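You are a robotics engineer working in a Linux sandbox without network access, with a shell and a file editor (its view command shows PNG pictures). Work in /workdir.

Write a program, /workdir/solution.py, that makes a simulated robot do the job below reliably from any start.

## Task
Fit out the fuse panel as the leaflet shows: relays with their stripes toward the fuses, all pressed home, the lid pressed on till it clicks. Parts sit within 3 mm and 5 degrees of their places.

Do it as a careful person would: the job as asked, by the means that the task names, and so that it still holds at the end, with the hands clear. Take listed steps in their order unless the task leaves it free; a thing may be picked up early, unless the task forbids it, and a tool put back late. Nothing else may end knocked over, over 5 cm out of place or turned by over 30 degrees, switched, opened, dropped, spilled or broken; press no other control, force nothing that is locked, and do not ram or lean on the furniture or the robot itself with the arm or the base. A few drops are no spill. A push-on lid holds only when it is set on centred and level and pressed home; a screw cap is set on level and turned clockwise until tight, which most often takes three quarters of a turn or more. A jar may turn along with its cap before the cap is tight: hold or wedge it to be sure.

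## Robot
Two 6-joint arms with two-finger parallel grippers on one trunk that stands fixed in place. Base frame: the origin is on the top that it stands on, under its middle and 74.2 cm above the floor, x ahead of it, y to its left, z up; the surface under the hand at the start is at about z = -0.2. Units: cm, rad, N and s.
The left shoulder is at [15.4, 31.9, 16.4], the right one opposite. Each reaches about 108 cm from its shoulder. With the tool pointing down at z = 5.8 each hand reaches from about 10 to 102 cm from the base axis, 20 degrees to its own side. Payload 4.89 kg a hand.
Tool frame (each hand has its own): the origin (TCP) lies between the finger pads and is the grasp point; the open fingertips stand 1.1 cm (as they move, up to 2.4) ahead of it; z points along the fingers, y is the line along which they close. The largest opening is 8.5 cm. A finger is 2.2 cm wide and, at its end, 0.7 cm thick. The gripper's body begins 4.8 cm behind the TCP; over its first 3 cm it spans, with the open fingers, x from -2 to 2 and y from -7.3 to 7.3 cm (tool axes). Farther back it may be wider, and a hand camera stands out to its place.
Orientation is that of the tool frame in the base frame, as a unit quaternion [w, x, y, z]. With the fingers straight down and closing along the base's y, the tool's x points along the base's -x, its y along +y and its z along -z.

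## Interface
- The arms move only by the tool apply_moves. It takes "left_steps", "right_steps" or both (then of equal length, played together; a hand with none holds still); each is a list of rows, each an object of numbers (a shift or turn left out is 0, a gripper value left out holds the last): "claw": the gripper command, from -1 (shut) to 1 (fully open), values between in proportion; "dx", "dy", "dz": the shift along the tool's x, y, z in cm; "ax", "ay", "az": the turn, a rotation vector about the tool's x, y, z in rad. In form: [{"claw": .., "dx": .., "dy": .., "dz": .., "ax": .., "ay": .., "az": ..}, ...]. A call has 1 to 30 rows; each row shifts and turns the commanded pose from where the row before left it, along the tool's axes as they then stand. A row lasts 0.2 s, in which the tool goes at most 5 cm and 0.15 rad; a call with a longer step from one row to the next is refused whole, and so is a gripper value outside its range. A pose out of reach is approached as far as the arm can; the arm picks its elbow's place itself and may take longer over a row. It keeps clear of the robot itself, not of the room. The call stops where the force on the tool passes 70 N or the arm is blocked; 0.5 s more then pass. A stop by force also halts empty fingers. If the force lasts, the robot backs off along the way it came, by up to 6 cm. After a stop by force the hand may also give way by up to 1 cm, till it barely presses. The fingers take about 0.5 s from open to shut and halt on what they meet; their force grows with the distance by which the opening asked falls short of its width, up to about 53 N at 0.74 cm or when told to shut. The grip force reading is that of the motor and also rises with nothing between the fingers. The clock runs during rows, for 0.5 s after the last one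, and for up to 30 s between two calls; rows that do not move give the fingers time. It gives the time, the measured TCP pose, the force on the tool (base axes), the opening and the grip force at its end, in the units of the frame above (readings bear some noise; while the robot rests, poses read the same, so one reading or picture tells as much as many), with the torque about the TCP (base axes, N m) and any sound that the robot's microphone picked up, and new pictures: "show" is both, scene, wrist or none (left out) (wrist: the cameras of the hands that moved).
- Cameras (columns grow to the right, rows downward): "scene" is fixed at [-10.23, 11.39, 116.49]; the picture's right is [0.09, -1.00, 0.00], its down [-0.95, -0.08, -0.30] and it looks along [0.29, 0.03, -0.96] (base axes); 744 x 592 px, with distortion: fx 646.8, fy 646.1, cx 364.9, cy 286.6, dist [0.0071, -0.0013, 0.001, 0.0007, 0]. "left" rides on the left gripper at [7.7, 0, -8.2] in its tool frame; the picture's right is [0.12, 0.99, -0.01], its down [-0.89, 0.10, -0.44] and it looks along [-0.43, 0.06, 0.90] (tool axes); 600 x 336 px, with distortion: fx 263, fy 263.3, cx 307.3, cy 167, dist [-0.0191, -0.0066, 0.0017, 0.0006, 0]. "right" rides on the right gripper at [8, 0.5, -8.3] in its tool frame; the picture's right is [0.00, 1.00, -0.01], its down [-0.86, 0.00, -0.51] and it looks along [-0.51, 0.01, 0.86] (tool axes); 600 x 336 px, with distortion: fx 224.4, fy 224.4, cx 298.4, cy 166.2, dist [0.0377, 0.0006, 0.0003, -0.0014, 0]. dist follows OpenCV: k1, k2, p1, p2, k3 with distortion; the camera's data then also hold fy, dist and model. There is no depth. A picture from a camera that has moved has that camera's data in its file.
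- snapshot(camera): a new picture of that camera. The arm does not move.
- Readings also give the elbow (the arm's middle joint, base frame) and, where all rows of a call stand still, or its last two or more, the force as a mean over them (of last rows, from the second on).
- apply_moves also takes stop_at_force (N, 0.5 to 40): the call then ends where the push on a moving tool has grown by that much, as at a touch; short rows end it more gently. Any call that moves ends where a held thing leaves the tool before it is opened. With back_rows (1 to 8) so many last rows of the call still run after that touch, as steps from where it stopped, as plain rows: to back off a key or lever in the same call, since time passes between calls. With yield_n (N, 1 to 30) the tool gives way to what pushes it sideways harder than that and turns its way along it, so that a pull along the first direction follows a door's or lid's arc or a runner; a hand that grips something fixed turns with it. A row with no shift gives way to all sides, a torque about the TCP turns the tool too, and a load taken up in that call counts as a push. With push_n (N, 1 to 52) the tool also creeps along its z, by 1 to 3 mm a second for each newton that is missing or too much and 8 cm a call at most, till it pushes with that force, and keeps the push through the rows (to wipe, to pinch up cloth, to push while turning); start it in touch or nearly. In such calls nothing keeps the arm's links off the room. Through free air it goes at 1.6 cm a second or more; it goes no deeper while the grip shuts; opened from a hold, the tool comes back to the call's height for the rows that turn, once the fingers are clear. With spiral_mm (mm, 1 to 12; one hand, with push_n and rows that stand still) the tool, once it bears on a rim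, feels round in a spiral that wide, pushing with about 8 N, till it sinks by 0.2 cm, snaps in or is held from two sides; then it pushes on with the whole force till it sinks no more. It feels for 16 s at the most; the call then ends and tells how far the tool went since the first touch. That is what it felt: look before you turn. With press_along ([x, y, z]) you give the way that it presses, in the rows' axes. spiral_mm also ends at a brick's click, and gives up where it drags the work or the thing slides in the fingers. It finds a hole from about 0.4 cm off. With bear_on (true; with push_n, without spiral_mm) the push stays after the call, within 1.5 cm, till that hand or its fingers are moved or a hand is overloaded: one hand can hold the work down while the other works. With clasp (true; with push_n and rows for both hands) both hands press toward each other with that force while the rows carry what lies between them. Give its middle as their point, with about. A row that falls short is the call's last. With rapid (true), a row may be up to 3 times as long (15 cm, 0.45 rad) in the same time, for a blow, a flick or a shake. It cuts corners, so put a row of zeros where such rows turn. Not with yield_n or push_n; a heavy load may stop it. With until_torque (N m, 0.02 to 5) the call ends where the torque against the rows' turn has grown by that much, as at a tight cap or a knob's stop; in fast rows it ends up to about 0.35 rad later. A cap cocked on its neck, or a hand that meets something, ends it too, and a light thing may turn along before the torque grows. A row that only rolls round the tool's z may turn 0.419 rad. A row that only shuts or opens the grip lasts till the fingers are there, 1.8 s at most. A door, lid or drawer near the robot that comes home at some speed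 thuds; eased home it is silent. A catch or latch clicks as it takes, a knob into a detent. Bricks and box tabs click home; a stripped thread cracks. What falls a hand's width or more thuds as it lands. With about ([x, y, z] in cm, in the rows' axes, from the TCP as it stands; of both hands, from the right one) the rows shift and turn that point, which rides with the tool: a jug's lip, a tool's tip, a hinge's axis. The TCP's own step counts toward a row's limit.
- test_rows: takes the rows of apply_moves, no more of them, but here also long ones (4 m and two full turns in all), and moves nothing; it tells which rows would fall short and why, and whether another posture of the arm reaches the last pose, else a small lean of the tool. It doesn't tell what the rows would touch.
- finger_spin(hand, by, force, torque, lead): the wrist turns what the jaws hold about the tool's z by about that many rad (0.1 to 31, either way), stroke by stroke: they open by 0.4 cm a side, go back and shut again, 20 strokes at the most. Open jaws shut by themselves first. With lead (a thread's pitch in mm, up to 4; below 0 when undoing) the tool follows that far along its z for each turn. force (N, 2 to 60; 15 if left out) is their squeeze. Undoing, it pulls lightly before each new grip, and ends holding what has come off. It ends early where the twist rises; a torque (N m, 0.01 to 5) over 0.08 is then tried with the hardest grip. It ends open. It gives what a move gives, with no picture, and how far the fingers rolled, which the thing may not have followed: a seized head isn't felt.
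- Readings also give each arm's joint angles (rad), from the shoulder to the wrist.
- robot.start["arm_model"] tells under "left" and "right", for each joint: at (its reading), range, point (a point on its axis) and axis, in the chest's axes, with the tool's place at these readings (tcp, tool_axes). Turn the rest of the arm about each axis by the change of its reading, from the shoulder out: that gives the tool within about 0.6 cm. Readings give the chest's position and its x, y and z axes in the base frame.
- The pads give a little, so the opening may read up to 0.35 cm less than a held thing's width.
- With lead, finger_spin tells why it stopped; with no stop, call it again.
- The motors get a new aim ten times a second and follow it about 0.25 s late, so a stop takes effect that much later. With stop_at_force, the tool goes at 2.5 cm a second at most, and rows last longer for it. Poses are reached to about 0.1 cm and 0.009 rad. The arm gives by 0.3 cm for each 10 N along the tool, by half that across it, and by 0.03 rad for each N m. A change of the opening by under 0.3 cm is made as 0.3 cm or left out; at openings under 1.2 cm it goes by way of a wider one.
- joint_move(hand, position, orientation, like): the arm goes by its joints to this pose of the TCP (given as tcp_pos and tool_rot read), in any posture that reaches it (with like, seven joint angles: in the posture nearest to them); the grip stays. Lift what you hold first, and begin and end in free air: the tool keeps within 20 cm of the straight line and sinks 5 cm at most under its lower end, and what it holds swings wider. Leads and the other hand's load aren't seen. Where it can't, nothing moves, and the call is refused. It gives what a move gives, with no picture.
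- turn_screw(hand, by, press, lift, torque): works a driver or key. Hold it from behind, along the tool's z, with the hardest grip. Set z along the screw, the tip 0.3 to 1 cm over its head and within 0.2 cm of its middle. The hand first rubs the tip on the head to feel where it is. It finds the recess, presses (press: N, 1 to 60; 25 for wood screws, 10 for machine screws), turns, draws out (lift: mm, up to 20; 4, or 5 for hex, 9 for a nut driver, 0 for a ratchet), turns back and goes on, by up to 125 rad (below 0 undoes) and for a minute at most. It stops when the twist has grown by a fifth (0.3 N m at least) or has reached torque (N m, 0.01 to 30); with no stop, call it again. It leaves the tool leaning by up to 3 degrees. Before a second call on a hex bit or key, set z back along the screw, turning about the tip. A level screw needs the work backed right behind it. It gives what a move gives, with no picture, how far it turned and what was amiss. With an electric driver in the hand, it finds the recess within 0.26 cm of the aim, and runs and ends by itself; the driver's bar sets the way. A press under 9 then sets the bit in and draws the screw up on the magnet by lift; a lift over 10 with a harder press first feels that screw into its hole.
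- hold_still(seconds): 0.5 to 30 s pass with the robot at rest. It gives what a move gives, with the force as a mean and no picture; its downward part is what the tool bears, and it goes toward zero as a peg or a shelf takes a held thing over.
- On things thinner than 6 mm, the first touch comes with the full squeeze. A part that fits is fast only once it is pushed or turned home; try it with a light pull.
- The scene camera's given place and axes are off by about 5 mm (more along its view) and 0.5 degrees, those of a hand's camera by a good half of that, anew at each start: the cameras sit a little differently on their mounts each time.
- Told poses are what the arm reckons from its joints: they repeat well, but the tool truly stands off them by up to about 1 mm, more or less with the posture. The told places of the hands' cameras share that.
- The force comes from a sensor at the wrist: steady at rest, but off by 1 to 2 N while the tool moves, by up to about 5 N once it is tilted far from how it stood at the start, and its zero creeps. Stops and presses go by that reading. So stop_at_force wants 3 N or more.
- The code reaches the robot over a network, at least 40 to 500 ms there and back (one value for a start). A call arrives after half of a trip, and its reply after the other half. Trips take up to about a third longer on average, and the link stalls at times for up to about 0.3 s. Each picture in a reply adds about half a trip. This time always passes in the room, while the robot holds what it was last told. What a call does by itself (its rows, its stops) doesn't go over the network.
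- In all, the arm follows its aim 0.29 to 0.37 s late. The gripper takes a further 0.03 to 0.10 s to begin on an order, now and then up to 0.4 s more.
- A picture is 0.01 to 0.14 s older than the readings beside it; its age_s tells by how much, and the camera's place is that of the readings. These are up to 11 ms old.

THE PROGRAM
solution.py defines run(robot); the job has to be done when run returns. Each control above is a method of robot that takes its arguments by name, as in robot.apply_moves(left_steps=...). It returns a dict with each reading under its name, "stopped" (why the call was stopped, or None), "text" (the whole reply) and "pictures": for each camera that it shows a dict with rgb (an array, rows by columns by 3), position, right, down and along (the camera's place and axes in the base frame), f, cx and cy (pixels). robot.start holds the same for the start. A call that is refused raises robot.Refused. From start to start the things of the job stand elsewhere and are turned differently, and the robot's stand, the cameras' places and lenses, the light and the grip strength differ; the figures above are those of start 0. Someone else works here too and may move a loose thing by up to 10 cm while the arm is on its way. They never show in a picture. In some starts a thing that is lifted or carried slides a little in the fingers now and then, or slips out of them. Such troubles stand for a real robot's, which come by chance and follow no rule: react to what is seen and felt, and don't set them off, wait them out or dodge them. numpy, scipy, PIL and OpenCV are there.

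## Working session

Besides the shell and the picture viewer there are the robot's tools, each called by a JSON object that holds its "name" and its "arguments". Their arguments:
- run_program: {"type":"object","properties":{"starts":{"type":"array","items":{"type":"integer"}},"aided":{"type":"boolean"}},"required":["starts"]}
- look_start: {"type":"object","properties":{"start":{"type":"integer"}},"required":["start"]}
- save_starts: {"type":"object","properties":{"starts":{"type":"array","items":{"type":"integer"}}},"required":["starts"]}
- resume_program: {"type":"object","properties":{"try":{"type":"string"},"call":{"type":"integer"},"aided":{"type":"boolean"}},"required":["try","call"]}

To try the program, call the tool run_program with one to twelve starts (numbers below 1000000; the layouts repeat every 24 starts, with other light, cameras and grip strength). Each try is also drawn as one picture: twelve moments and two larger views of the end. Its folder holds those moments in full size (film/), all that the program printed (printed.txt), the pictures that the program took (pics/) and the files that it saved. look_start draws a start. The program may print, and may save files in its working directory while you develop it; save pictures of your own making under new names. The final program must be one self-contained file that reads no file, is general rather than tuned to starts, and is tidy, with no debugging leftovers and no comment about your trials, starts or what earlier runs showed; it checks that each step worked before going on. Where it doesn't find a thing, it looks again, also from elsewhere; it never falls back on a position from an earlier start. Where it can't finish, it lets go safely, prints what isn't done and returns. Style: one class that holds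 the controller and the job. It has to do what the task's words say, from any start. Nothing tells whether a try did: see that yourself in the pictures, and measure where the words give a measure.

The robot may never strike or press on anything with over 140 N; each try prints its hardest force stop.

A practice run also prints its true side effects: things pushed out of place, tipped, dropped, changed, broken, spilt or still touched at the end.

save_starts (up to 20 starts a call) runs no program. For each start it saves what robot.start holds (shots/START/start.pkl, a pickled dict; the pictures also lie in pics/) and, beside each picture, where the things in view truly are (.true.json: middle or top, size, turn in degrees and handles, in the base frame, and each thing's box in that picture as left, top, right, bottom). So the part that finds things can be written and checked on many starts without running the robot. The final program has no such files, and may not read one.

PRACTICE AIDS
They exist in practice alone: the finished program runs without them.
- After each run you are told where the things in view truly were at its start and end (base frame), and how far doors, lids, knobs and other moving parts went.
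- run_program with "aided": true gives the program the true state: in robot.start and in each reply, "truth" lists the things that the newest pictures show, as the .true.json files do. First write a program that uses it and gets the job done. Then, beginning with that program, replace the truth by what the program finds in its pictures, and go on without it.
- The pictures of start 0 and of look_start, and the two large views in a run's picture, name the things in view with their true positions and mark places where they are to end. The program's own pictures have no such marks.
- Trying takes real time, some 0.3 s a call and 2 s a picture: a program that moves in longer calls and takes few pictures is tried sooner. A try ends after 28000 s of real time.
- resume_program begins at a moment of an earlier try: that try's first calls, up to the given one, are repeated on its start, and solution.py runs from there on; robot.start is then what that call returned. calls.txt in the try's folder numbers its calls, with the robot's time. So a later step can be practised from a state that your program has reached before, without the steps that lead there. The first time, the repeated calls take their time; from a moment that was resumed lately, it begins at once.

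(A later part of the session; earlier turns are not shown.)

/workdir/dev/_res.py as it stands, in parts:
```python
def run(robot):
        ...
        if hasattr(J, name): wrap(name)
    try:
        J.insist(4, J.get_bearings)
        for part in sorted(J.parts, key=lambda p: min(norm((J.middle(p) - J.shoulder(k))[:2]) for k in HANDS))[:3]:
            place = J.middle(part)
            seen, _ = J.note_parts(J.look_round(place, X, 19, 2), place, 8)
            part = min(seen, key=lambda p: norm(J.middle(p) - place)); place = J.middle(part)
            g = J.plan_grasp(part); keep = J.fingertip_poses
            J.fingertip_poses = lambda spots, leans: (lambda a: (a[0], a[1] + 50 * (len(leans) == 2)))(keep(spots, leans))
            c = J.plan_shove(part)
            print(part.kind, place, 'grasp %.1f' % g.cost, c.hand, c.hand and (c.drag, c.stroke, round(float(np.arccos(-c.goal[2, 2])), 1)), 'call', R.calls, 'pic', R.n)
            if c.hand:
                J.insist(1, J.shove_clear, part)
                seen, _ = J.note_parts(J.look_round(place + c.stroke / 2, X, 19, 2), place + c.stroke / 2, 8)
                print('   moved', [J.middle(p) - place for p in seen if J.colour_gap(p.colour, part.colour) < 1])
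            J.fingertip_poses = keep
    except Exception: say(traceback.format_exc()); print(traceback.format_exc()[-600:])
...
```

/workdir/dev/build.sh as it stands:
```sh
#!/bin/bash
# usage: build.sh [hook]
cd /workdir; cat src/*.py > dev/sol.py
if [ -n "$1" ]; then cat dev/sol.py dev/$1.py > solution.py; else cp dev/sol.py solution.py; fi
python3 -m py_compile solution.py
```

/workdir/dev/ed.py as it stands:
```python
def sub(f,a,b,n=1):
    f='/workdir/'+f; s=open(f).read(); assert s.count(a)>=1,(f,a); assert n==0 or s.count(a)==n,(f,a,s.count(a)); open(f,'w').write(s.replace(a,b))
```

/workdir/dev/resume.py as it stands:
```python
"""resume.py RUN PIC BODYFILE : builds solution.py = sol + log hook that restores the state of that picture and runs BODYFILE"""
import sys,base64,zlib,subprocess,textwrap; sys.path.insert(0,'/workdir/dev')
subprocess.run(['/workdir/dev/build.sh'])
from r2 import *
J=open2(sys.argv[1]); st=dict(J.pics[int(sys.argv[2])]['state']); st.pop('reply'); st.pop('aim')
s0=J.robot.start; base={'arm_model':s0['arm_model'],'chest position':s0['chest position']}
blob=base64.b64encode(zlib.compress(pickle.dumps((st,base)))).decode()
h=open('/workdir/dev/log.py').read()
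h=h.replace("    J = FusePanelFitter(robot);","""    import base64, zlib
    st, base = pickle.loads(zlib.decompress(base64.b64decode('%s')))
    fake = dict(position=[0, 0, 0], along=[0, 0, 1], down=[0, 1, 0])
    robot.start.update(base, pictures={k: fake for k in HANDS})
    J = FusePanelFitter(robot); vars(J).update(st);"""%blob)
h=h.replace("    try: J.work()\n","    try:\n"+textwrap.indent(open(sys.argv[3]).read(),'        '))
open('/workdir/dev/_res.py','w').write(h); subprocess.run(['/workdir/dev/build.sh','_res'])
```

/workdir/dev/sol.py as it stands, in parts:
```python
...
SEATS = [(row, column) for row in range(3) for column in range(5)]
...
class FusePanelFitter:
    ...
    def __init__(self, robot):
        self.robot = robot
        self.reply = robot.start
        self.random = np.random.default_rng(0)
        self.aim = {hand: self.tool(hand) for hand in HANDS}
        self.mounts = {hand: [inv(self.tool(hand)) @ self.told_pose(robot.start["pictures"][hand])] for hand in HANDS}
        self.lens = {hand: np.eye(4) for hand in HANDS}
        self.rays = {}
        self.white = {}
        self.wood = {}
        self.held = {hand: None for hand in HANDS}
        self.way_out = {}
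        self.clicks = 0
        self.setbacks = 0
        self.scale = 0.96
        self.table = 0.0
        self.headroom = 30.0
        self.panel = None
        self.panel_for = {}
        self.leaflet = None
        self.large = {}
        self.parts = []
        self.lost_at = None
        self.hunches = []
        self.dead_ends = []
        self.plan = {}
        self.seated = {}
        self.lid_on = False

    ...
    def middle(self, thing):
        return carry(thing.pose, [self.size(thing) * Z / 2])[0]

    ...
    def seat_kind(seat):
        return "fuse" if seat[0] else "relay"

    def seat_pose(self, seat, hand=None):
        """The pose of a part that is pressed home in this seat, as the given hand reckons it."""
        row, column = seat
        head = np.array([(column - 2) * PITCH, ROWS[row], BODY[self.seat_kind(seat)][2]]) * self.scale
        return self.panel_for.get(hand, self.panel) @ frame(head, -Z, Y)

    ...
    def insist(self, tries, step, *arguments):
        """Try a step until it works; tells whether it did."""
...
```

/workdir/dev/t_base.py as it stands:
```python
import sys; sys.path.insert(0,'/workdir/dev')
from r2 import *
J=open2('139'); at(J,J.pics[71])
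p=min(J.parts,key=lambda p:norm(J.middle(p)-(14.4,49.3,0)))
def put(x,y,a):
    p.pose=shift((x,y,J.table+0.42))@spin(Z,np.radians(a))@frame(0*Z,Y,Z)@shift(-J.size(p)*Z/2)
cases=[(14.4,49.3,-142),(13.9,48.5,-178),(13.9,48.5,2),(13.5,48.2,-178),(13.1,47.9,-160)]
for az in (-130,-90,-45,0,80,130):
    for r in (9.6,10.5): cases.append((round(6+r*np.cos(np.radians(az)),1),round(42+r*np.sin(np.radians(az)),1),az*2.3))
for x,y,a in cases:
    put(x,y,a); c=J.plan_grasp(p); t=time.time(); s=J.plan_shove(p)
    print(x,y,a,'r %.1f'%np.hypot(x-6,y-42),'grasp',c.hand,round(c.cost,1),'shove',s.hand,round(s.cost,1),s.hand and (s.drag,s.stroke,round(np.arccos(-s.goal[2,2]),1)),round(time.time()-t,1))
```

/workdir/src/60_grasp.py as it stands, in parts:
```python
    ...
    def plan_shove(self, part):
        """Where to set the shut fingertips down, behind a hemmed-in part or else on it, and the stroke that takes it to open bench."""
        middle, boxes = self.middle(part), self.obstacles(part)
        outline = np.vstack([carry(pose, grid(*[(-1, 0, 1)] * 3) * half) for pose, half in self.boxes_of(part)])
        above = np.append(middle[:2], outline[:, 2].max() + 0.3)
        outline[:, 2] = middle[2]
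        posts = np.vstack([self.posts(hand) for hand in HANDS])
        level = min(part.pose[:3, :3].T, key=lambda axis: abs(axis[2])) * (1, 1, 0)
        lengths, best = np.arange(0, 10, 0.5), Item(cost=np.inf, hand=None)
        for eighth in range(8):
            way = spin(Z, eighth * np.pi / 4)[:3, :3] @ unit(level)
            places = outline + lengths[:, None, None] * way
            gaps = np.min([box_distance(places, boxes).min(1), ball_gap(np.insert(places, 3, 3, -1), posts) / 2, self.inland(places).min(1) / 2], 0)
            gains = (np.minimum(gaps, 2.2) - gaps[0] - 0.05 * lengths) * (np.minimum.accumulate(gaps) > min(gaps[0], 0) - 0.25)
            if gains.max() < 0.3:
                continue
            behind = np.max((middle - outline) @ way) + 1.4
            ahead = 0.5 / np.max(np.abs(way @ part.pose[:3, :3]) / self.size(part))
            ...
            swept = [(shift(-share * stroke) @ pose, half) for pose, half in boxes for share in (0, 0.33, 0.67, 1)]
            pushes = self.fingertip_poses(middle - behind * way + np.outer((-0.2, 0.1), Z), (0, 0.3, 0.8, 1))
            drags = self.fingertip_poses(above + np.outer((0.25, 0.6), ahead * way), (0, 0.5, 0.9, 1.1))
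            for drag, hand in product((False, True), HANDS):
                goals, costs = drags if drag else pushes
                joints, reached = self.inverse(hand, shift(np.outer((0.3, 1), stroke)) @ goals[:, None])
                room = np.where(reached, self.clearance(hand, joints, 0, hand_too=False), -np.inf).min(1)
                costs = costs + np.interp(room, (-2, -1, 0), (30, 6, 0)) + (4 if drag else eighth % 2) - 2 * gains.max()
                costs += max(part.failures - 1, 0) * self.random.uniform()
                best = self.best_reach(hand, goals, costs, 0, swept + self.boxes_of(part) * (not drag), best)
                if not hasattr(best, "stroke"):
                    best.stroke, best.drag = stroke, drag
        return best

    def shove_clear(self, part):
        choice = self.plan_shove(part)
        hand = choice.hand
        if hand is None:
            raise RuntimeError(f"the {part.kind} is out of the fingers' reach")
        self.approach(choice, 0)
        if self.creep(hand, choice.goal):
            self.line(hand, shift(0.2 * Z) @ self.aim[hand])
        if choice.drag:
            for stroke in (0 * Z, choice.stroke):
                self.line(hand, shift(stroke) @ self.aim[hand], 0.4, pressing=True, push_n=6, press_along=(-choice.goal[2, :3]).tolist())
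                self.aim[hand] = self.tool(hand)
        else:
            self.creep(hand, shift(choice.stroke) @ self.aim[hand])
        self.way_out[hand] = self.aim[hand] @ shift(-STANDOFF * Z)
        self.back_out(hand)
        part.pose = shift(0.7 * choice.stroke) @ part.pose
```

```bash
cd /workdir && sed -e 's/^for x,y,a in cases:/keep=J.fingertip_poses; J.fingertip_poses=lambda s,l:(lambda a:(a[0],a[1]+1000*(l[1]==0.5)))(keep(s,l))\nfor x,y,a in cases:/' dev/t_base.py > tmp/t_base2.py && python3 tmp/t_base2.py
```

```text
14.4 49.3 -142 r 11.1 grasp left 11.3 shove left 3.9 (False, array([-6.22,  7.96,  0.  ]), np.float64(1.0)) 1.2
13.9 48.5 -178 r 10.2 grasp None inf shove left 9.3 (False, array([-7.39,  6.89,  0.  ]), np.float64(1.0)) 1.3
13.9 48.5 2 r 10.2 grasp None inf shove left 11.3 (False, array([-7.39,  6.89,  0.  ]), np.float64(1.0)) 1.1
13.5 48.2 -178 r 9.7 grasp None inf shove left 21.3 (False, array([-7.39,  6.89,  0.  ]), np.float64(1.0)) 1.3
13.1 47.9 -160 r 9.2 grasp None inf shove right 1042.2 (True, array([8.08, 2.94, 0.  ]), np.float64(1.1)) 1.2
-0.2 34.6 -299.0 r 9.7 grasp right 18.1 shove right 1014.8 (True, array([-4.42, -1.27,  0.  ]), np.float64(0.5)) 1.2
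-0.7 34.0 -299.0 r 10.4 grasp right 13.8 shove left 20.5 (False, array([-4.9 ,  2.71,  0.  ]), np.float64(1.0)) 1.0
6.0 32.4 -206.99999999999997 r 9.6 grasp right 21.5 shove right 1012.1 (True, array([ 2.35, -7.23,  0.  ]), np.float64(0.9)) 1.2
6.0 31.5 -206.99999999999997 r 10.5 grasp right 14.1 shove right 13.2 (False, array([-8.18, -2.66,  0.  ]), np.float64(0.8)) 1.0
12.8 35.2 -103.49999999999999 r 9.6 grasp right 23.1 shove right 6.2 (False, array([-8.61, -5.28,  0.  ]), np.float64(1.0)) 1.2
13.4 34.6 -103.49999999999999 r 10.5 grasp right 15.1 shove right 6.9 (False, array([6.05, 3.71, 0.  ]), np.float64(0.8)) 1.2
15.6 42.0 0.0 r 9.6 grasp right 12.4 shove right 8.7 (False, array([ 0. , 10.1,  0. ]), np.float64(1.0)) 1.2
16.5 42.0 0.0 r 10.5 grasp left 11.7 shove right 1003.3 (True, array([6.08, 6.08, 0.  ]), np.float64(0.9)) 0.9
7.7 51.5 184.0 r 9.7 grasp None inf shove left 39.1 (False, array([-10.08,  -0.7 ,   0.  ]), np.float64(1.0)) 1.3
7.8 52.3 184.0 r 10.5 grasp None inf shove left 1006.3 (True, array([4.99, 5.74, 0.  ]), np.float64(1.1)) 1.0
-0.2 49.4 299.0 r 9.7 grasp None inf shove None inf None 1.3
-0.7 50.0 299.0 r 10.4 grasp None inf shove None inf None 1.3
```

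```bash
cd /workdir && python3 - <<'E'
import sys; sys.path.insert(0,'dev')
from ed import sub
import glob
sub('src/60_grasp.py','''                costs += max(part.failures - 1, 0) * self.random.uniform()
''','''                costs += 8 * in_vain.count(drag) + len(in_vain) * self.random.uniform()
''')
sub('src/60_grasp.py','''        lengths, best = np.arange(0, 10, 0.5), Item(cost=np.inf, hand=None)
''','''        in_vain = [drag for place, drag in self.shoves if norm(place - middle) < 1.5]
        lengths, best = np.arange(0, 10, 0.5), Item(cost=np.inf, hand=None)
''')
sub('src/60_grasp.py','''            raise RuntimeError(f"the {part.kind} is out of the fingers' reach")
''','''            raise RuntimeError(f"the {part.kind} is out of the fingers' reach")
        self.shoves.append((self.middle(part), choice.drag))
''')
f=[g for g in glob.glob('src/*.py') if 'self.dead_ends = []' in open(g).read()][0]
sub(f,'        self.dead_ends = []\n','        self.dead_ends = []\n        self.shoves = []\n')
sub('dev/_res.py','50 * (len(leans) == 2)','50 * (leans[1] == 0.5)')
E
dev/build.sh _res
```

```text
(no output)
```

{"name": "run_program", "arguments": {"starts": [163,166,157,158], "aided": true}}

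```text
start 163: the program ran to its end; ended at 235 s after 97 calls; force stops 0; side effects: none; picture: runs/043_start163/film.png
truly, at the start (base frame, cm): blade fuse middle [15.0, 14.5, 0.0], turned -46.0 degrees; blade fuse middle [49.2, 11.1, 0.0], turned -104.0 degrees; blade fuse middle [40.3, 7.8, 0.0], turned 15.0 degrees; blade fuse middle [14.8, 48.8, 0.0], turned -142.0 degrees; blade fuse middle [35.9, 20.7, 0.0], turned -130.0 degrees; blade fuse middle [9.5, 22.4, 0.0], turned 121.0 degrees; blade fuse middle [44.4, 31.4, 0.0], turned 180.0 degrees; blade fuse middle [12.4, 29.6, 0.0], turned -173.0 degrees; blade fuse middle [44.2, 16.2, 0.0], turned -56.0 degrees; cube relay middle [17.9, -4.2, 0.8], turned -122.0 degrees; cube relay middle [48.7, 0.8, 0.8], turned 80.0 degrees; cube relay middle [15.4, -18.4, 0.8], turned 157.0 degrees; cube relay middle [31.7, -17.1, 2.3], turned -3.0 degrees; cube relay middle [21.7, -12.2, 0.8], turned -9.0 degrees; panel lid middle [47.4, -21.6, 2.7], turned -81.0 degrees; fuse panel leaflet middle [64.3, 10.2, 12.1], turned -79.0 degrees
truly, at the end (base frame, cm): blade fuse middle [15.0, 14.5, 0.0], turned -46.0 degrees; blade fuse middle [49.2, 11.1, 0.0], turned -104.0 degrees; blade fuse middle [3.5, 25.2, 0.0], turned 95.0 degrees; blade fuse middle [40.3, 7.8, 0.0], turned 15.0 degrees; blade fuse middle [11.7, 53.3, 0.0], turned -144.0 degrees; blade fuse middle [35.9, 20.7, 0.0], turned -130.0 degrees; blade fuse middle [9.5, 22.4, 0.0], turned 121.0 degrees; blade fuse middle [44.4, 31.4, 0.0], turned 180.0 degrees; blade fuse middle [19.5, 30.0, 0.0], turned -180.0 degrees; blade fuse middle [44.2, 16.2, 0.0], turned -56.0 degrees; cube relay middle [48.7, 0.8, 0.8],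 turned 80.0 degrees; cube relay middle [31.7, -17.1, 2.3], turned -3.0 degrees; panel lid middle [47.4, -21.6, 2.7], turned -81.0 degrees; fuse holder middle [28.9, 34.0, 0.5], turned 107.0 degrees
fuse [14.37 49.33 -0.01] grasp 11.7 left (False, array([-6.07,  8.07,  0.  ]), 1.0) call 59 pic 26
   moved [array([-2.99,  4.45,  0.  ])]
fuse [12.29 30.24 -0.01] grasp 8.0 right (False, array([8.04, 0.96, 0.  ]), 0.3) call 74 pic 30
   moved [array([7.21, 0.33, 0.  ])]
fuse [ 5.56 26.94 -0.01] grasp 9.3 right (False, array([-2.15, -2.23,  0.  ]), 0.3) call 87 pic 34
   moved [array([-1.51, -1.69,  0.  ])]
sim 234 real 195 pics 36

start 166: the program ran to its end; ended at 220 s after 96 calls; force stops 0; side effects: none; picture: runs/043_start166/film.png
truly, at the start (base frame, cm): blade fuse middle [39.6, 23.9, -0.4], turned -4.0 degrees; blade fuse middle [30.8, 48.3, -0.4], turned -113.0 degrees; blade fuse middle [26.5, 22.9, -0.4], turned 146.0 degrees; blade fuse middle [8.4, 3.2, -0.4], turned 41.0 degrees; blade fuse middle [33.0, 24.2, -0.4], turned -69.0 degrees; blade fuse middle [8.1, 12.6, -0.4], turned 90.0 degrees; blade fuse middle [42.3, 33.9, -0.4], turned -27.0 degrees; blade fuse middle [-0.3, 30.6, -0.4], turned 116.0 degrees; blade fuse middle [22.7, -4.3, -0.3], turned 99.0 degrees; cube relay middle [41.6, 14.7, 0.6], turned 148.0 degrees; cube relay middle [41.5, -1.2, 0.6], turned -23.0 degrees; cube relay middle [36.0, 8.4, 0.6], turned -155.0 degrees; cube relay middle [7.0, -12.9, 0.6], turned 166.0 degrees; cube relay middle [15.1, -8.7, 0.6], turned 69.0 degrees; panel lid middle [42.6, -24.2, 2.5], turned -116.0 degrees; fuse panel leaflet middle [60.3, 16.5, 11.7], turned -84.0 degrees
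truly, at the end (base frame, cm): blade fuse middle [39.6, 23.9, -0.4], turned -4.0 degrees; blade fuse middle [15.6, 30.2, -0.4], turned 116.0 degrees; blade fuse middle [30.8, 48.3, -0.4], turned -113.0 degrees; blade fuse middle [26.5, 22.9, -0.4], turned 146.0 degrees; blade fuse middle [8.4, 3.2, -0.4], turned 41.0 degrees; blade fuse middle [33.0, 24.2, -0.4], turned -69.0 degrees; blade fuse middle [42.3, 33.9, -0.4], turned -27.0 degrees; blade fuse middle [-1.8, 25.7, -0.4], turned 116.0 degrees; blade fuse middle [22.7, -4.3, -0.3], turned 99.0 degrees; cube relay middle [41.6, 14.7, 0.6], turned 148.0 degrees; cube relay middle [41.5, -1.2, 0.6], turned -23.0 degrees; cube relay middle [36.0, 8.4, 0.6], turned -155.0 degrees; cube relay middle [7.0, -12.9, 0.6], turned 166.0 degrees; cube relay middle [15.1, -8.7, 0.6], turned 69.0 degrees; panel lid middle [42.6, -24.2, 2.5], turned -116.0 degrees; fuse holder middle [27.3, 37.6, 0.2], turned -26.0 degrees
fuse [ 7.49 30.   -0.34] grasp 10.3 right (False, array([10.01, -1.38,  0.  ]), 0.3) call 59 pic 26
   moved [array([8.62, 0.51, 0.  ])]
fuse [ 0.23 30.82 -0.34] grasp 11.7 left (True, array([-1.58, -4.85,  0.  ]), 0.5) call 76 pic 30
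   moved [array([-1.59, -4.9 ,  0.  ])]
fuse [30.2  48.55 -0.34] grasp 7.8 None None call 96 pic 34
sim 219 real 188 pics 34

start 157: the program ran to its end; ended at 197 s after 82 calls; force stops 0; side effects: none; picture: runs/043_start157/film.png
truly, at the start (base frame, cm): blade fuse middle [48.7, 11.2, 0.4], turned -37.0 degrees; blade fuse middle [57.4, 32.5, 0.4], turned -51.0 degrees; blade fuse middle [51.9, 49.3, 0.4], turned -53.0 degrees; blade fuse middle [32.1, 19.2, 1.0], turned -171.0 degrees; blade fuse middle [13.7, 30.3, 0.4], turned 144.0 degrees; blade fuse middle [26.3, 28.0, 0.4], turned -33.0 degrees; blade fuse middle [38.4, 48.9, 0.4], turned -96.0 degrees; blade fuse middle [43.7, 28.1, 0.4], turned 33.0 degrees; blade fuse middle [38.7, 20.5, 0.4], turned 65.0 degrees; cube relay middle [11.0, 3.5, 1.3], turned -113.0 degrees; cube relay middle [31.4, -38.0, 1.3], turned -91.0 degrees; cube relay middle [45.2, -1.3, 1.3], turned 118.0 degrees; cube relay middle [22.6, -13.8, 1.3], turned -120.0 degrees; cube relay middle [40.4, 6.3, 1.3], turned 132.0 degrees; panel lid middle [37.3, -19.7, 3.2], turned 94.0 degrees; fuse panel leaflet middle [61.2, -12.4, 14.3], turned -101.0 degrees
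truly, at the end (base frame, cm): blade fuse middle [22.9, 46.6, 0.4], turned 45.0 degrees; blade fuse middle [57.4, 32.5, 0.4], turned -51.0 degrees; blade fuse middle [32.1, 19.2, 1.0], turned -171.0 degrees; blade fuse middle [10.7, 24.2, 0.4], turned 157.0 degrees; blade fuse middle [26.3, 28.0, 0.4], turned -33.0 degrees; blade fuse middle [38.4, 48.9, 0.4], turned -96.0 degrees; blade fuse middle [43.7, 28.1, 0.4], turned 33.0 degrees; blade fuse middle [38.7, 20.5, 0.4], turned 65.0 degrees; cube relay middle [11.0, 3.5, 1.3], turned -113.0 degrees; cube relay middle [31.4, -38.0, 1.3], turned -91.0 degrees; cube relay middle [45.2, -1.3, 1.3], turned 118.0 degrees; cube relay middle [22.6, -13.8, 1.3], turned -120.0 degrees; cube relay middle [40.4, 6.3, 1.3], turned 132.0 degrees; panel lid middle [37.3, -19.7, 3.2], turned 94.0 degrees; fuse holder middle [36.5, 35.0, 0.9], turned -103.0 degrees
fuse [13.93 30.84  0.46] grasp 9.4 right (False, array([-4.56, -6.08,  0.  ]), 0.3) call 57 pic 26
   moved [array([-3.05, -5.99,  0.  ])]
fuse [19.96 42.74  0.46] grasp 8.4 right (False, array([3.76, 4.15, 0.  ]), 0.3) call 69 pic 30
   moved [array([3.3 , 3.54, 0.  ])]
fuse [25.91 27.56  0.46] grasp 4.9 None None call 82 pic 34
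sim 196 real 169 pics 34

start 158: the program ran to its end; ended at 281 s after 102 calls; force stops 0; side effects: none; picture: runs/043_start158/film.png
truly, at the start (base frame, cm): blade fuse middle [10.4, 1.1, 0.2], turned -155.0 degrees; blade fuse middle [9.3, 11.5, 0.2], turned -20.0 degrees; blade fuse middle [6.7, -6.8, 0.2], turned -153.0 degrees; blade fuse middle [12.9, -19.9, 0.2], turned 95.0 degrees; blade fuse middle [37.5, 7.5, 0.2], turned 115.0 degrees; blade fuse middle [2.4, 17.3, 0.2], turned 64.0 degrees; blade fuse middle [23.1, 2.5, 0.3], turned -109.0 degrees; blade fuse middle [39.1, -12.6, 0.2], turned -169.0 degrees; blade fuse middle [40.0, -0.5, 0.2], turned -44.0 degrees; cube relay middle [33.2, -30.9, 1.1], turned -57.0 degrees; cube relay middle [22.7, -39.2, 1.1], turned -135.0 degrees; cube relay middle [10.5, -13.1, 1.1], turned -65.0 degrees; cube relay middle [36.8, -54.1, 1.1], turned -133.0 degrees; panel lid middle [45.3, -31.1, 3.1], turned -86.0 degrees; fuse panel leaflet middle [62.4, -4.7, 13.6], turned -77.0 degrees; relay holder middle [29.2, -40.4, 0.7], turned -76.0 degrees
truly, at the end (base frame, cm): blade fuse middle [6.7, -6.8, 0.2], turned -153.0 degrees; blade fuse middle [12.9, -19.9, 0.2], turned 95.0 degrees; blade fuse middle [23.1, 2.5, 0.3], turned -109.0 degrees; blade fuse middle [39.1, -12.6, 0.2], turned -169.0 degrees; cube relay middle [33.2, -30.9, 1.1], turned -57.0 degrees; cube relay middle [22.4, -46.3, 1.1], turned -113.0 degrees; cube relay middle [10.5, -13.1, 1.1], turned -65.0 degrees; cube relay middle [6.3, -25.1, 1.1], turned -43.0 degrees; cube relay middle [36.8, -54.1, 1.1], turned -133.0 degrees; panel lid middle [45.3, -31.1, 3.1], turned -86.0 degrees; relay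 holder middle [29.2, -40.4, 0.7], turned -76.0 degrees
relay [ 13.04 -31.66   1.14] grasp 8.8 left (False, array([-7.28,  7.  ,  0.  ]), 0.3) call 58 pic 26
   moved [array([-7.06,  6.96,  0.  ])]
fuse [ 0.79 27.34  0.21] grasp 3.1 right (False, array([ 2.1 , -3.52,  0.  ]), 0.3) call 76 pic 30
   moved [array([ 2.4 , -2.28,  0.  ])]
relay [ 23.14 -38.76   1.14] grasp 1.9 left (False, array([-0.1, -8.1,  0. ]), 0.3) call 92 pic 34
   moved [array([-0.48, -7.03,  0.  ])]
sim 280 real 234 pics 36
```

```bash
cd /workdir && cat > tmp/b_163.py <<'E'
J.seated = {s: Item(kind=J.seat_kind(s), pose=J.seat_pose(s), colour=J.plan[s], quality=1, failures=0) for s in SEATS if s != (2, 4)}
J.parts = [min(J.parts, key=lambda p: norm(J.middle(p) - (14, 49, 0)))]
print(J.insist(4, J.fit_seat, (2, 4)) and J.insist(6, J.fit_lid), J.insist(3, J.stand_clear))
E
tail -1 runs/039_start163/calls.txt; python3 dev/resume.py /workdir/runs/042_start163 26 tmp/b_163.py
```

```text
744 1614.6 s apply_moves
```

{"name": "resume_program", "arguments": {"try": "039_start163", "call": 744}}

```text
start 163: the program ran to its end; ended at 1885 s after 111 calls; force stops 1, the hardest at 70 N; side effects: none; picture: runs/044_start163/film.png
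truly, at the start (base frame, cm): blade fuse middle [15.0, 14.5, 0.0], turned -46.0 degrees; blade fuse middle [49.2, 11.1, 0.0], turned -104.0 degrees; blade fuse middle [40.3, 7.8, 0.0], turned 15.0 degrees; blade fuse middle [14.8, 48.8, 0.0], turned -142.0 degrees; blade fuse middle [35.9, 20.7, 0.0], turned -130.0 degrees; blade fuse middle [9.5, 22.4, 0.0], turned 121.0 degrees; blade fuse middle [44.4, 31.4, 0.0], turned 180.0 degrees; blade fuse middle [12.4, 29.6, 0.0], turned -173.0 degrees; blade fuse middle [44.2, 16.2, 0.0], turned -56.0 degrees; cube relay middle [17.9, -4.2, 0.8], turned -122.0 degrees; cube relay middle [48.7, 0.8, 0.8], turned 80.0 degrees; cube relay middle [15.4, -18.4, 0.8], turned 157.0 degrees; cube relay middle [31.7, -17.1, 2.3], turned -3.0 degrees; cube relay middle [21.7, -12.2, 0.8], turned -9.0 degrees; panel lid middle [47.4, -21.6, 2.7], turned -81.0 degrees; fuse panel leaflet middle [64.3, 10.2, 12.1], turned -79.0 degrees
truly, at the end (base frame, cm): blade fuse middle [27.0, 2.5, 3.8], turned 100.0 degrees; blade fuse middle [22.7, 5.4, 3.7], turned 100.0 degrees; blade fuse middle [21.5, 12.4, 3.8], turned 100.0 degrees; blade fuse middle [25.8, 9.5, 3.7], turned 100.0 degrees; blade fuse middle [23.9, -1.5, 3.7], turned 100.0 degrees; blade fuse middle [27.6, -0.9, 3.7], turned 100.0 degrees; blade fuse middle [22.1, 8.9, 3.7], turned -80.0 degrees; blade fuse middle [26.4, 6.1, 3.7], turned 100.0 degrees; blade fuse middle [23.3, 1.9, 3.7], turned 100.0 degrees; blade fuse middle [25.2, 13.0, 3.7], turned 100.0 degrees; cube relay middle [31.2, 3.3, 4.0], turned -80.0 degrees; cube relay middle [29.4, 13.8, 4.0], turned -80.0 degrees; cube relay middle [30.0, 10.2, 4.0], turned -80.0 degrees; cube relay middle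 [31.9, -0.2, 4.0], turned -80.0 degrees; cube relay middle [30.6, 6.8, 4.0], turned -80.0 degrees; panel lid middle [26.8, 6.1, 5.2], turned -80.0 degrees
fit_seat[(2, 4)]: the fuse slipped out of the fingers
True True
sim 1885 real 214 pics 26
```

```bash
cd /workdir && grep -v "call.*{}  None" runs/044_start163/log.txt | cut -c1-170 | head -32; dev/build.sh; cp solution.py dev/final_b.py; md5sum solution.py; diff dev/final_a.py solution.py; python3 -m pyflakes solution.py 2>&1 | head
```

```text
1614    0 fit_seat (2, 4) call 0 pic 0
1621    6  note_parts pics[0, 1] [20.13 48.47  0.42] 8 -> [fuse[13.9 48.4 -0. ] q0.73 h144]
1628   12  note_parts pics[2, 3] [13.88 48.44 -0.  ] 8 -> [fuse[13.9 48.5 -0. ] q0.80 h144]
1628   13  plan_grasp fuse[13.9 48.5 -0. ] q0.80 h144 -> .
1628   13  shove_clear fuse[13.9 48.5 -0. ] q0.80 h144 call 8 pic 4
1645   25   *call 13 right {'push_n': 6}  None [16.16, 47.93, 2.56] F [2.2, 0.6, 1.5] w 0.0 []
1646   30   *call 14 right {'push_n': 6}  None [24.79, 48.38, 2.42] F [1.1, 0.7, 5.5] w 0.0 []
1661   38  note_parts pics[4, 5] [19.91 48.7  -0.  ] 8 -> [fuse[22.8 48.7 -0. ] q0.84 h143]
1661   39  plan_grasp fuse[22.8 48.7 -0. ] q0.84 h143 -> left c9.8 o5.0
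1661   39  pick_up fuse[22.8 48.7 -0. ] q0.84 h143 left c9.8 o5.0 call 19 pic 6
1676   48   *call 26 left {} the force on the tool passed its limit at 70 N (the readings None [23.84, 47.99, 2.41] F [-0.2, -1.2, 0.7] w 2.12 []
1678   50   *call 27 left {} the held thing left the tool; the commanded pose is now the  None [26.39, 48.21, 8.79] F [-0.5, -1.8, -0.2] w 0.0 []
1680   50   !! pick_up the fuse slipped out of the fingers call 27 pic 7
1680   50 fit_seat (2, 4) call 27 pic 7
1692   61  note_parts pics[7, 8, 9] [26.39 48.21  0.58] 22 -> [fuse[25.6 48.5 -0. ] q0.85 h145]
1703   70  note_parts pics[10, 11] [25.63 48.45 -0.  ] 8 -> [fuse[25.6 48.5 -0. ] q0.83 h143]
1703   71  plan_grasp fuse[25.6 48.5 -0. ] q0.83 h143 -> left c8.0 o4.5
1703   71  pick_up fuse[25.6 48.5 -0. ] q0.83 h143 left c8.0 o4.5 call 37 pic 12
1714   78  set_down left call 42 pic 13
1744  103  note_parts pics[13, 14] [42.49 -2.33 -0.01] 8 -> [fuse[42.5 -2.3 -0. ] q0.86 h142]
1744  103  plan_grasp fuse[42.5 -2.3 -0. ] q0.86 h142 -> left c2.0 o4.5
1744  103  pick_up fuse[42.5 -2.3 -0. ] q0.86 h142 left c2.0 o4.5 call 52 pic 15
1757  112  hand_over left call 58 pic 16
1757  112   plan_meeting left -> c3.7 [46. -2. 13.]
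1770  125   measure_grip left pics[16, 17] [-0. -0.  0.] [0. 0. 0.]
1770  125   plan_meeting left -> c-8.2 [46. -2. 13.]
1782  136   measure_grip right pics[18, 19] [ 0. -0.  0.] [-0. -0.  0.]
1782  136  plug_in right (2, 4) call 72 pic 20
1790  143   measure_grip right pics[20] [-0.  0. -0.] [0. 0. 0.]
1796  156    *call 79 right {'push_n': 12, 'spiral_mm': 4} it sank and bears again, or is held from two sides; the comm None [23.93, -1.53, 6.85] F [-0.2, -1.6, 1.1] w 0.
1810  159    *call 82 right {}  snap [23.93, -1.53, 6.45] F [-1.4, -3.6, 23.9] w 0.84 []
1814  161   feel_in right [23.93 -1.58  5.32] 1.19 -> True
13fb4492c5212464145840ffc787f845  solution.py
174a175
>         self.shoves = []
1048,1051c1049,1054
<         heights = np.unique(np.round([self.table, point[2] - 0.8], 2)) + size[1] / 2
<         places = self.upright(grid(*np.add.outer(point[:2], (-0.6, -0.2, 0.2, 0.6)), heights, np.arange(0, np.pi, 0.2)))
<         lying = places @ spin(X, np.pi / 2)
<         pose, quality = self.fit_box(score, lying[score(lying).argmax()], (0.25, 0.12), Z)
---
>         fits = []
>         for height in np.unique(np.round([self.table, point[2] - 0.8], 2)) + size[1] / 2:
>             places = self.upright(grid(*np.add.outer(point[:2], (-0.6, -0.2, 0.2, 0.6)), [height], np.arange(0, np.pi, 0.2)))
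>             lying = places @ spin(X, np.pi / 2)
>             fits.append(self.fit_box(score, lying[score(lying).argmax()], (0.25, 0.12), Z))
>         pose, quality = max(fits, key=lambda fit: fit[1])
1363c1366
<         """Tool poses that set the shut fingertips on these spots from above, and a cost for the lean of each."""
---
>         """Tool poses that set the shut fingertips, or if they lean far their lower corner, on these spots, and a cost for each."""
1365c1368,1369
<         poses = shift(spots)[:, None] @ spin(Z, heading) @ spin(Y, np.pi + lean) @ spin(Z, roll) @ shift(-self.tip(0) * Z)
---
>         from_spot = shift(np.outer(1.1 * (lean > 0.4), X) - self.tip(0) * Z)
>         poses = shift(spots)[:, None] @ spin(Z, heading) @ spin(Y, np.pi + lean) @ from_spot @ spin(Z, roll)
1377c1381
<             self.creep(hand, shift(-1.5 * Z) @ choice.goal)
---
>             self.creep(hand, shift(-2 * Z) @ choice.goal)
1408c1412
<         """Where to set the shut fingertips down behind a hemmed-in part, and the stroke that takes it to open bench."""
---
>         """Where to set the shut fingertips down, behind a hemmed-in part or else on it, and the stroke that takes it to open bench."""
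1410a1415
>         above = np.append(middle[:2], outline[:, 2].max() + 0.3)
1413a1419
>         in_vain = [drag for place, drag in self.shoves if norm(place - middle) < 1.5]
1422a1429
>             ahead = 0.5 / np.max(np.abs(way @ part.pose[:3, :3]) / self.size(part))
1424d1430
<             goals, costs = self.fingertip_poses(middle - behind * way + np.outer((-0.2, 0.1), Z), (0, 0.3))
1426,1430c1432,1442
<             for hand in HANDS:
<                 joints, reached = self.inverse(hand, shift(stroke) @ goals)
<                 cramped = ~reached | (self.clearance(hand, joints, 0, hand_too=False) < 0)
<                 best = self.best_reach(hand, goals, costs + eighth % 2 + 4 * cramped - 2 * gains.max(), 0, swept, best)
<                 vars(best).setdefault("stroke", stroke)
---
>             pushes = self.fingertip_poses(middle - behind * way + np.outer((-0.2, 0.1), Z), (0, 0.3, 0.8, 1))
>             drags = self.fingertip_poses(above + np.outer((0.25, 0.6), ahead * way), (0, 0.5, 0.9, 1.1))
>             for drag, hand in product((False, True), HANDS):
>                 goals, costs = drags if drag else pushes
>                 joints, reached = self.inverse(hand, shift(np.outer((0.3, 1), stroke)) @ goals[:, None])
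>                 room = np.where(reached, self.clearance(hand, joints, 0, hand_too=False), -np.inf).min(1)
>                 costs = costs + np.interp(room, (-2, -1, 0), (30, 6, 0)) + (4 if drag else eighth % 2) - 2 * gains.max()
>                 costs += 8 * in_vain.count(drag) + len(in_vain) * self.random.uniform()
>                 best = self.best_reach(hand, goals, costs, 0, swept + self.boxes_of(part) * (not drag), best)
>                 if not hasattr(best, "stroke"):
>                     best.stroke, best.drag = stroke, drag
1437a1450
>         self.shoves.append((self.middle(part), choice.drag))
1441c1454,1459
<         self.creep(hand, shift(choice.stroke) @ self.aim[hand])
---
>         if choice.drag:
>             for stroke in (0 * Z, choice.stroke):
>                 self.line(hand, shift(stroke) @ self.aim[hand], 0.4, pressing=True, push_n=6, press_along=(-choice.goal[2, :3]).tolist())
>                 self.aim[hand] = self.tool(hand)
>         else:
>             self.creep(hand, shift(choice.stroke) @ self.aim[hand])
1444a1463
> 
python3.13: No module named pyflakes
```

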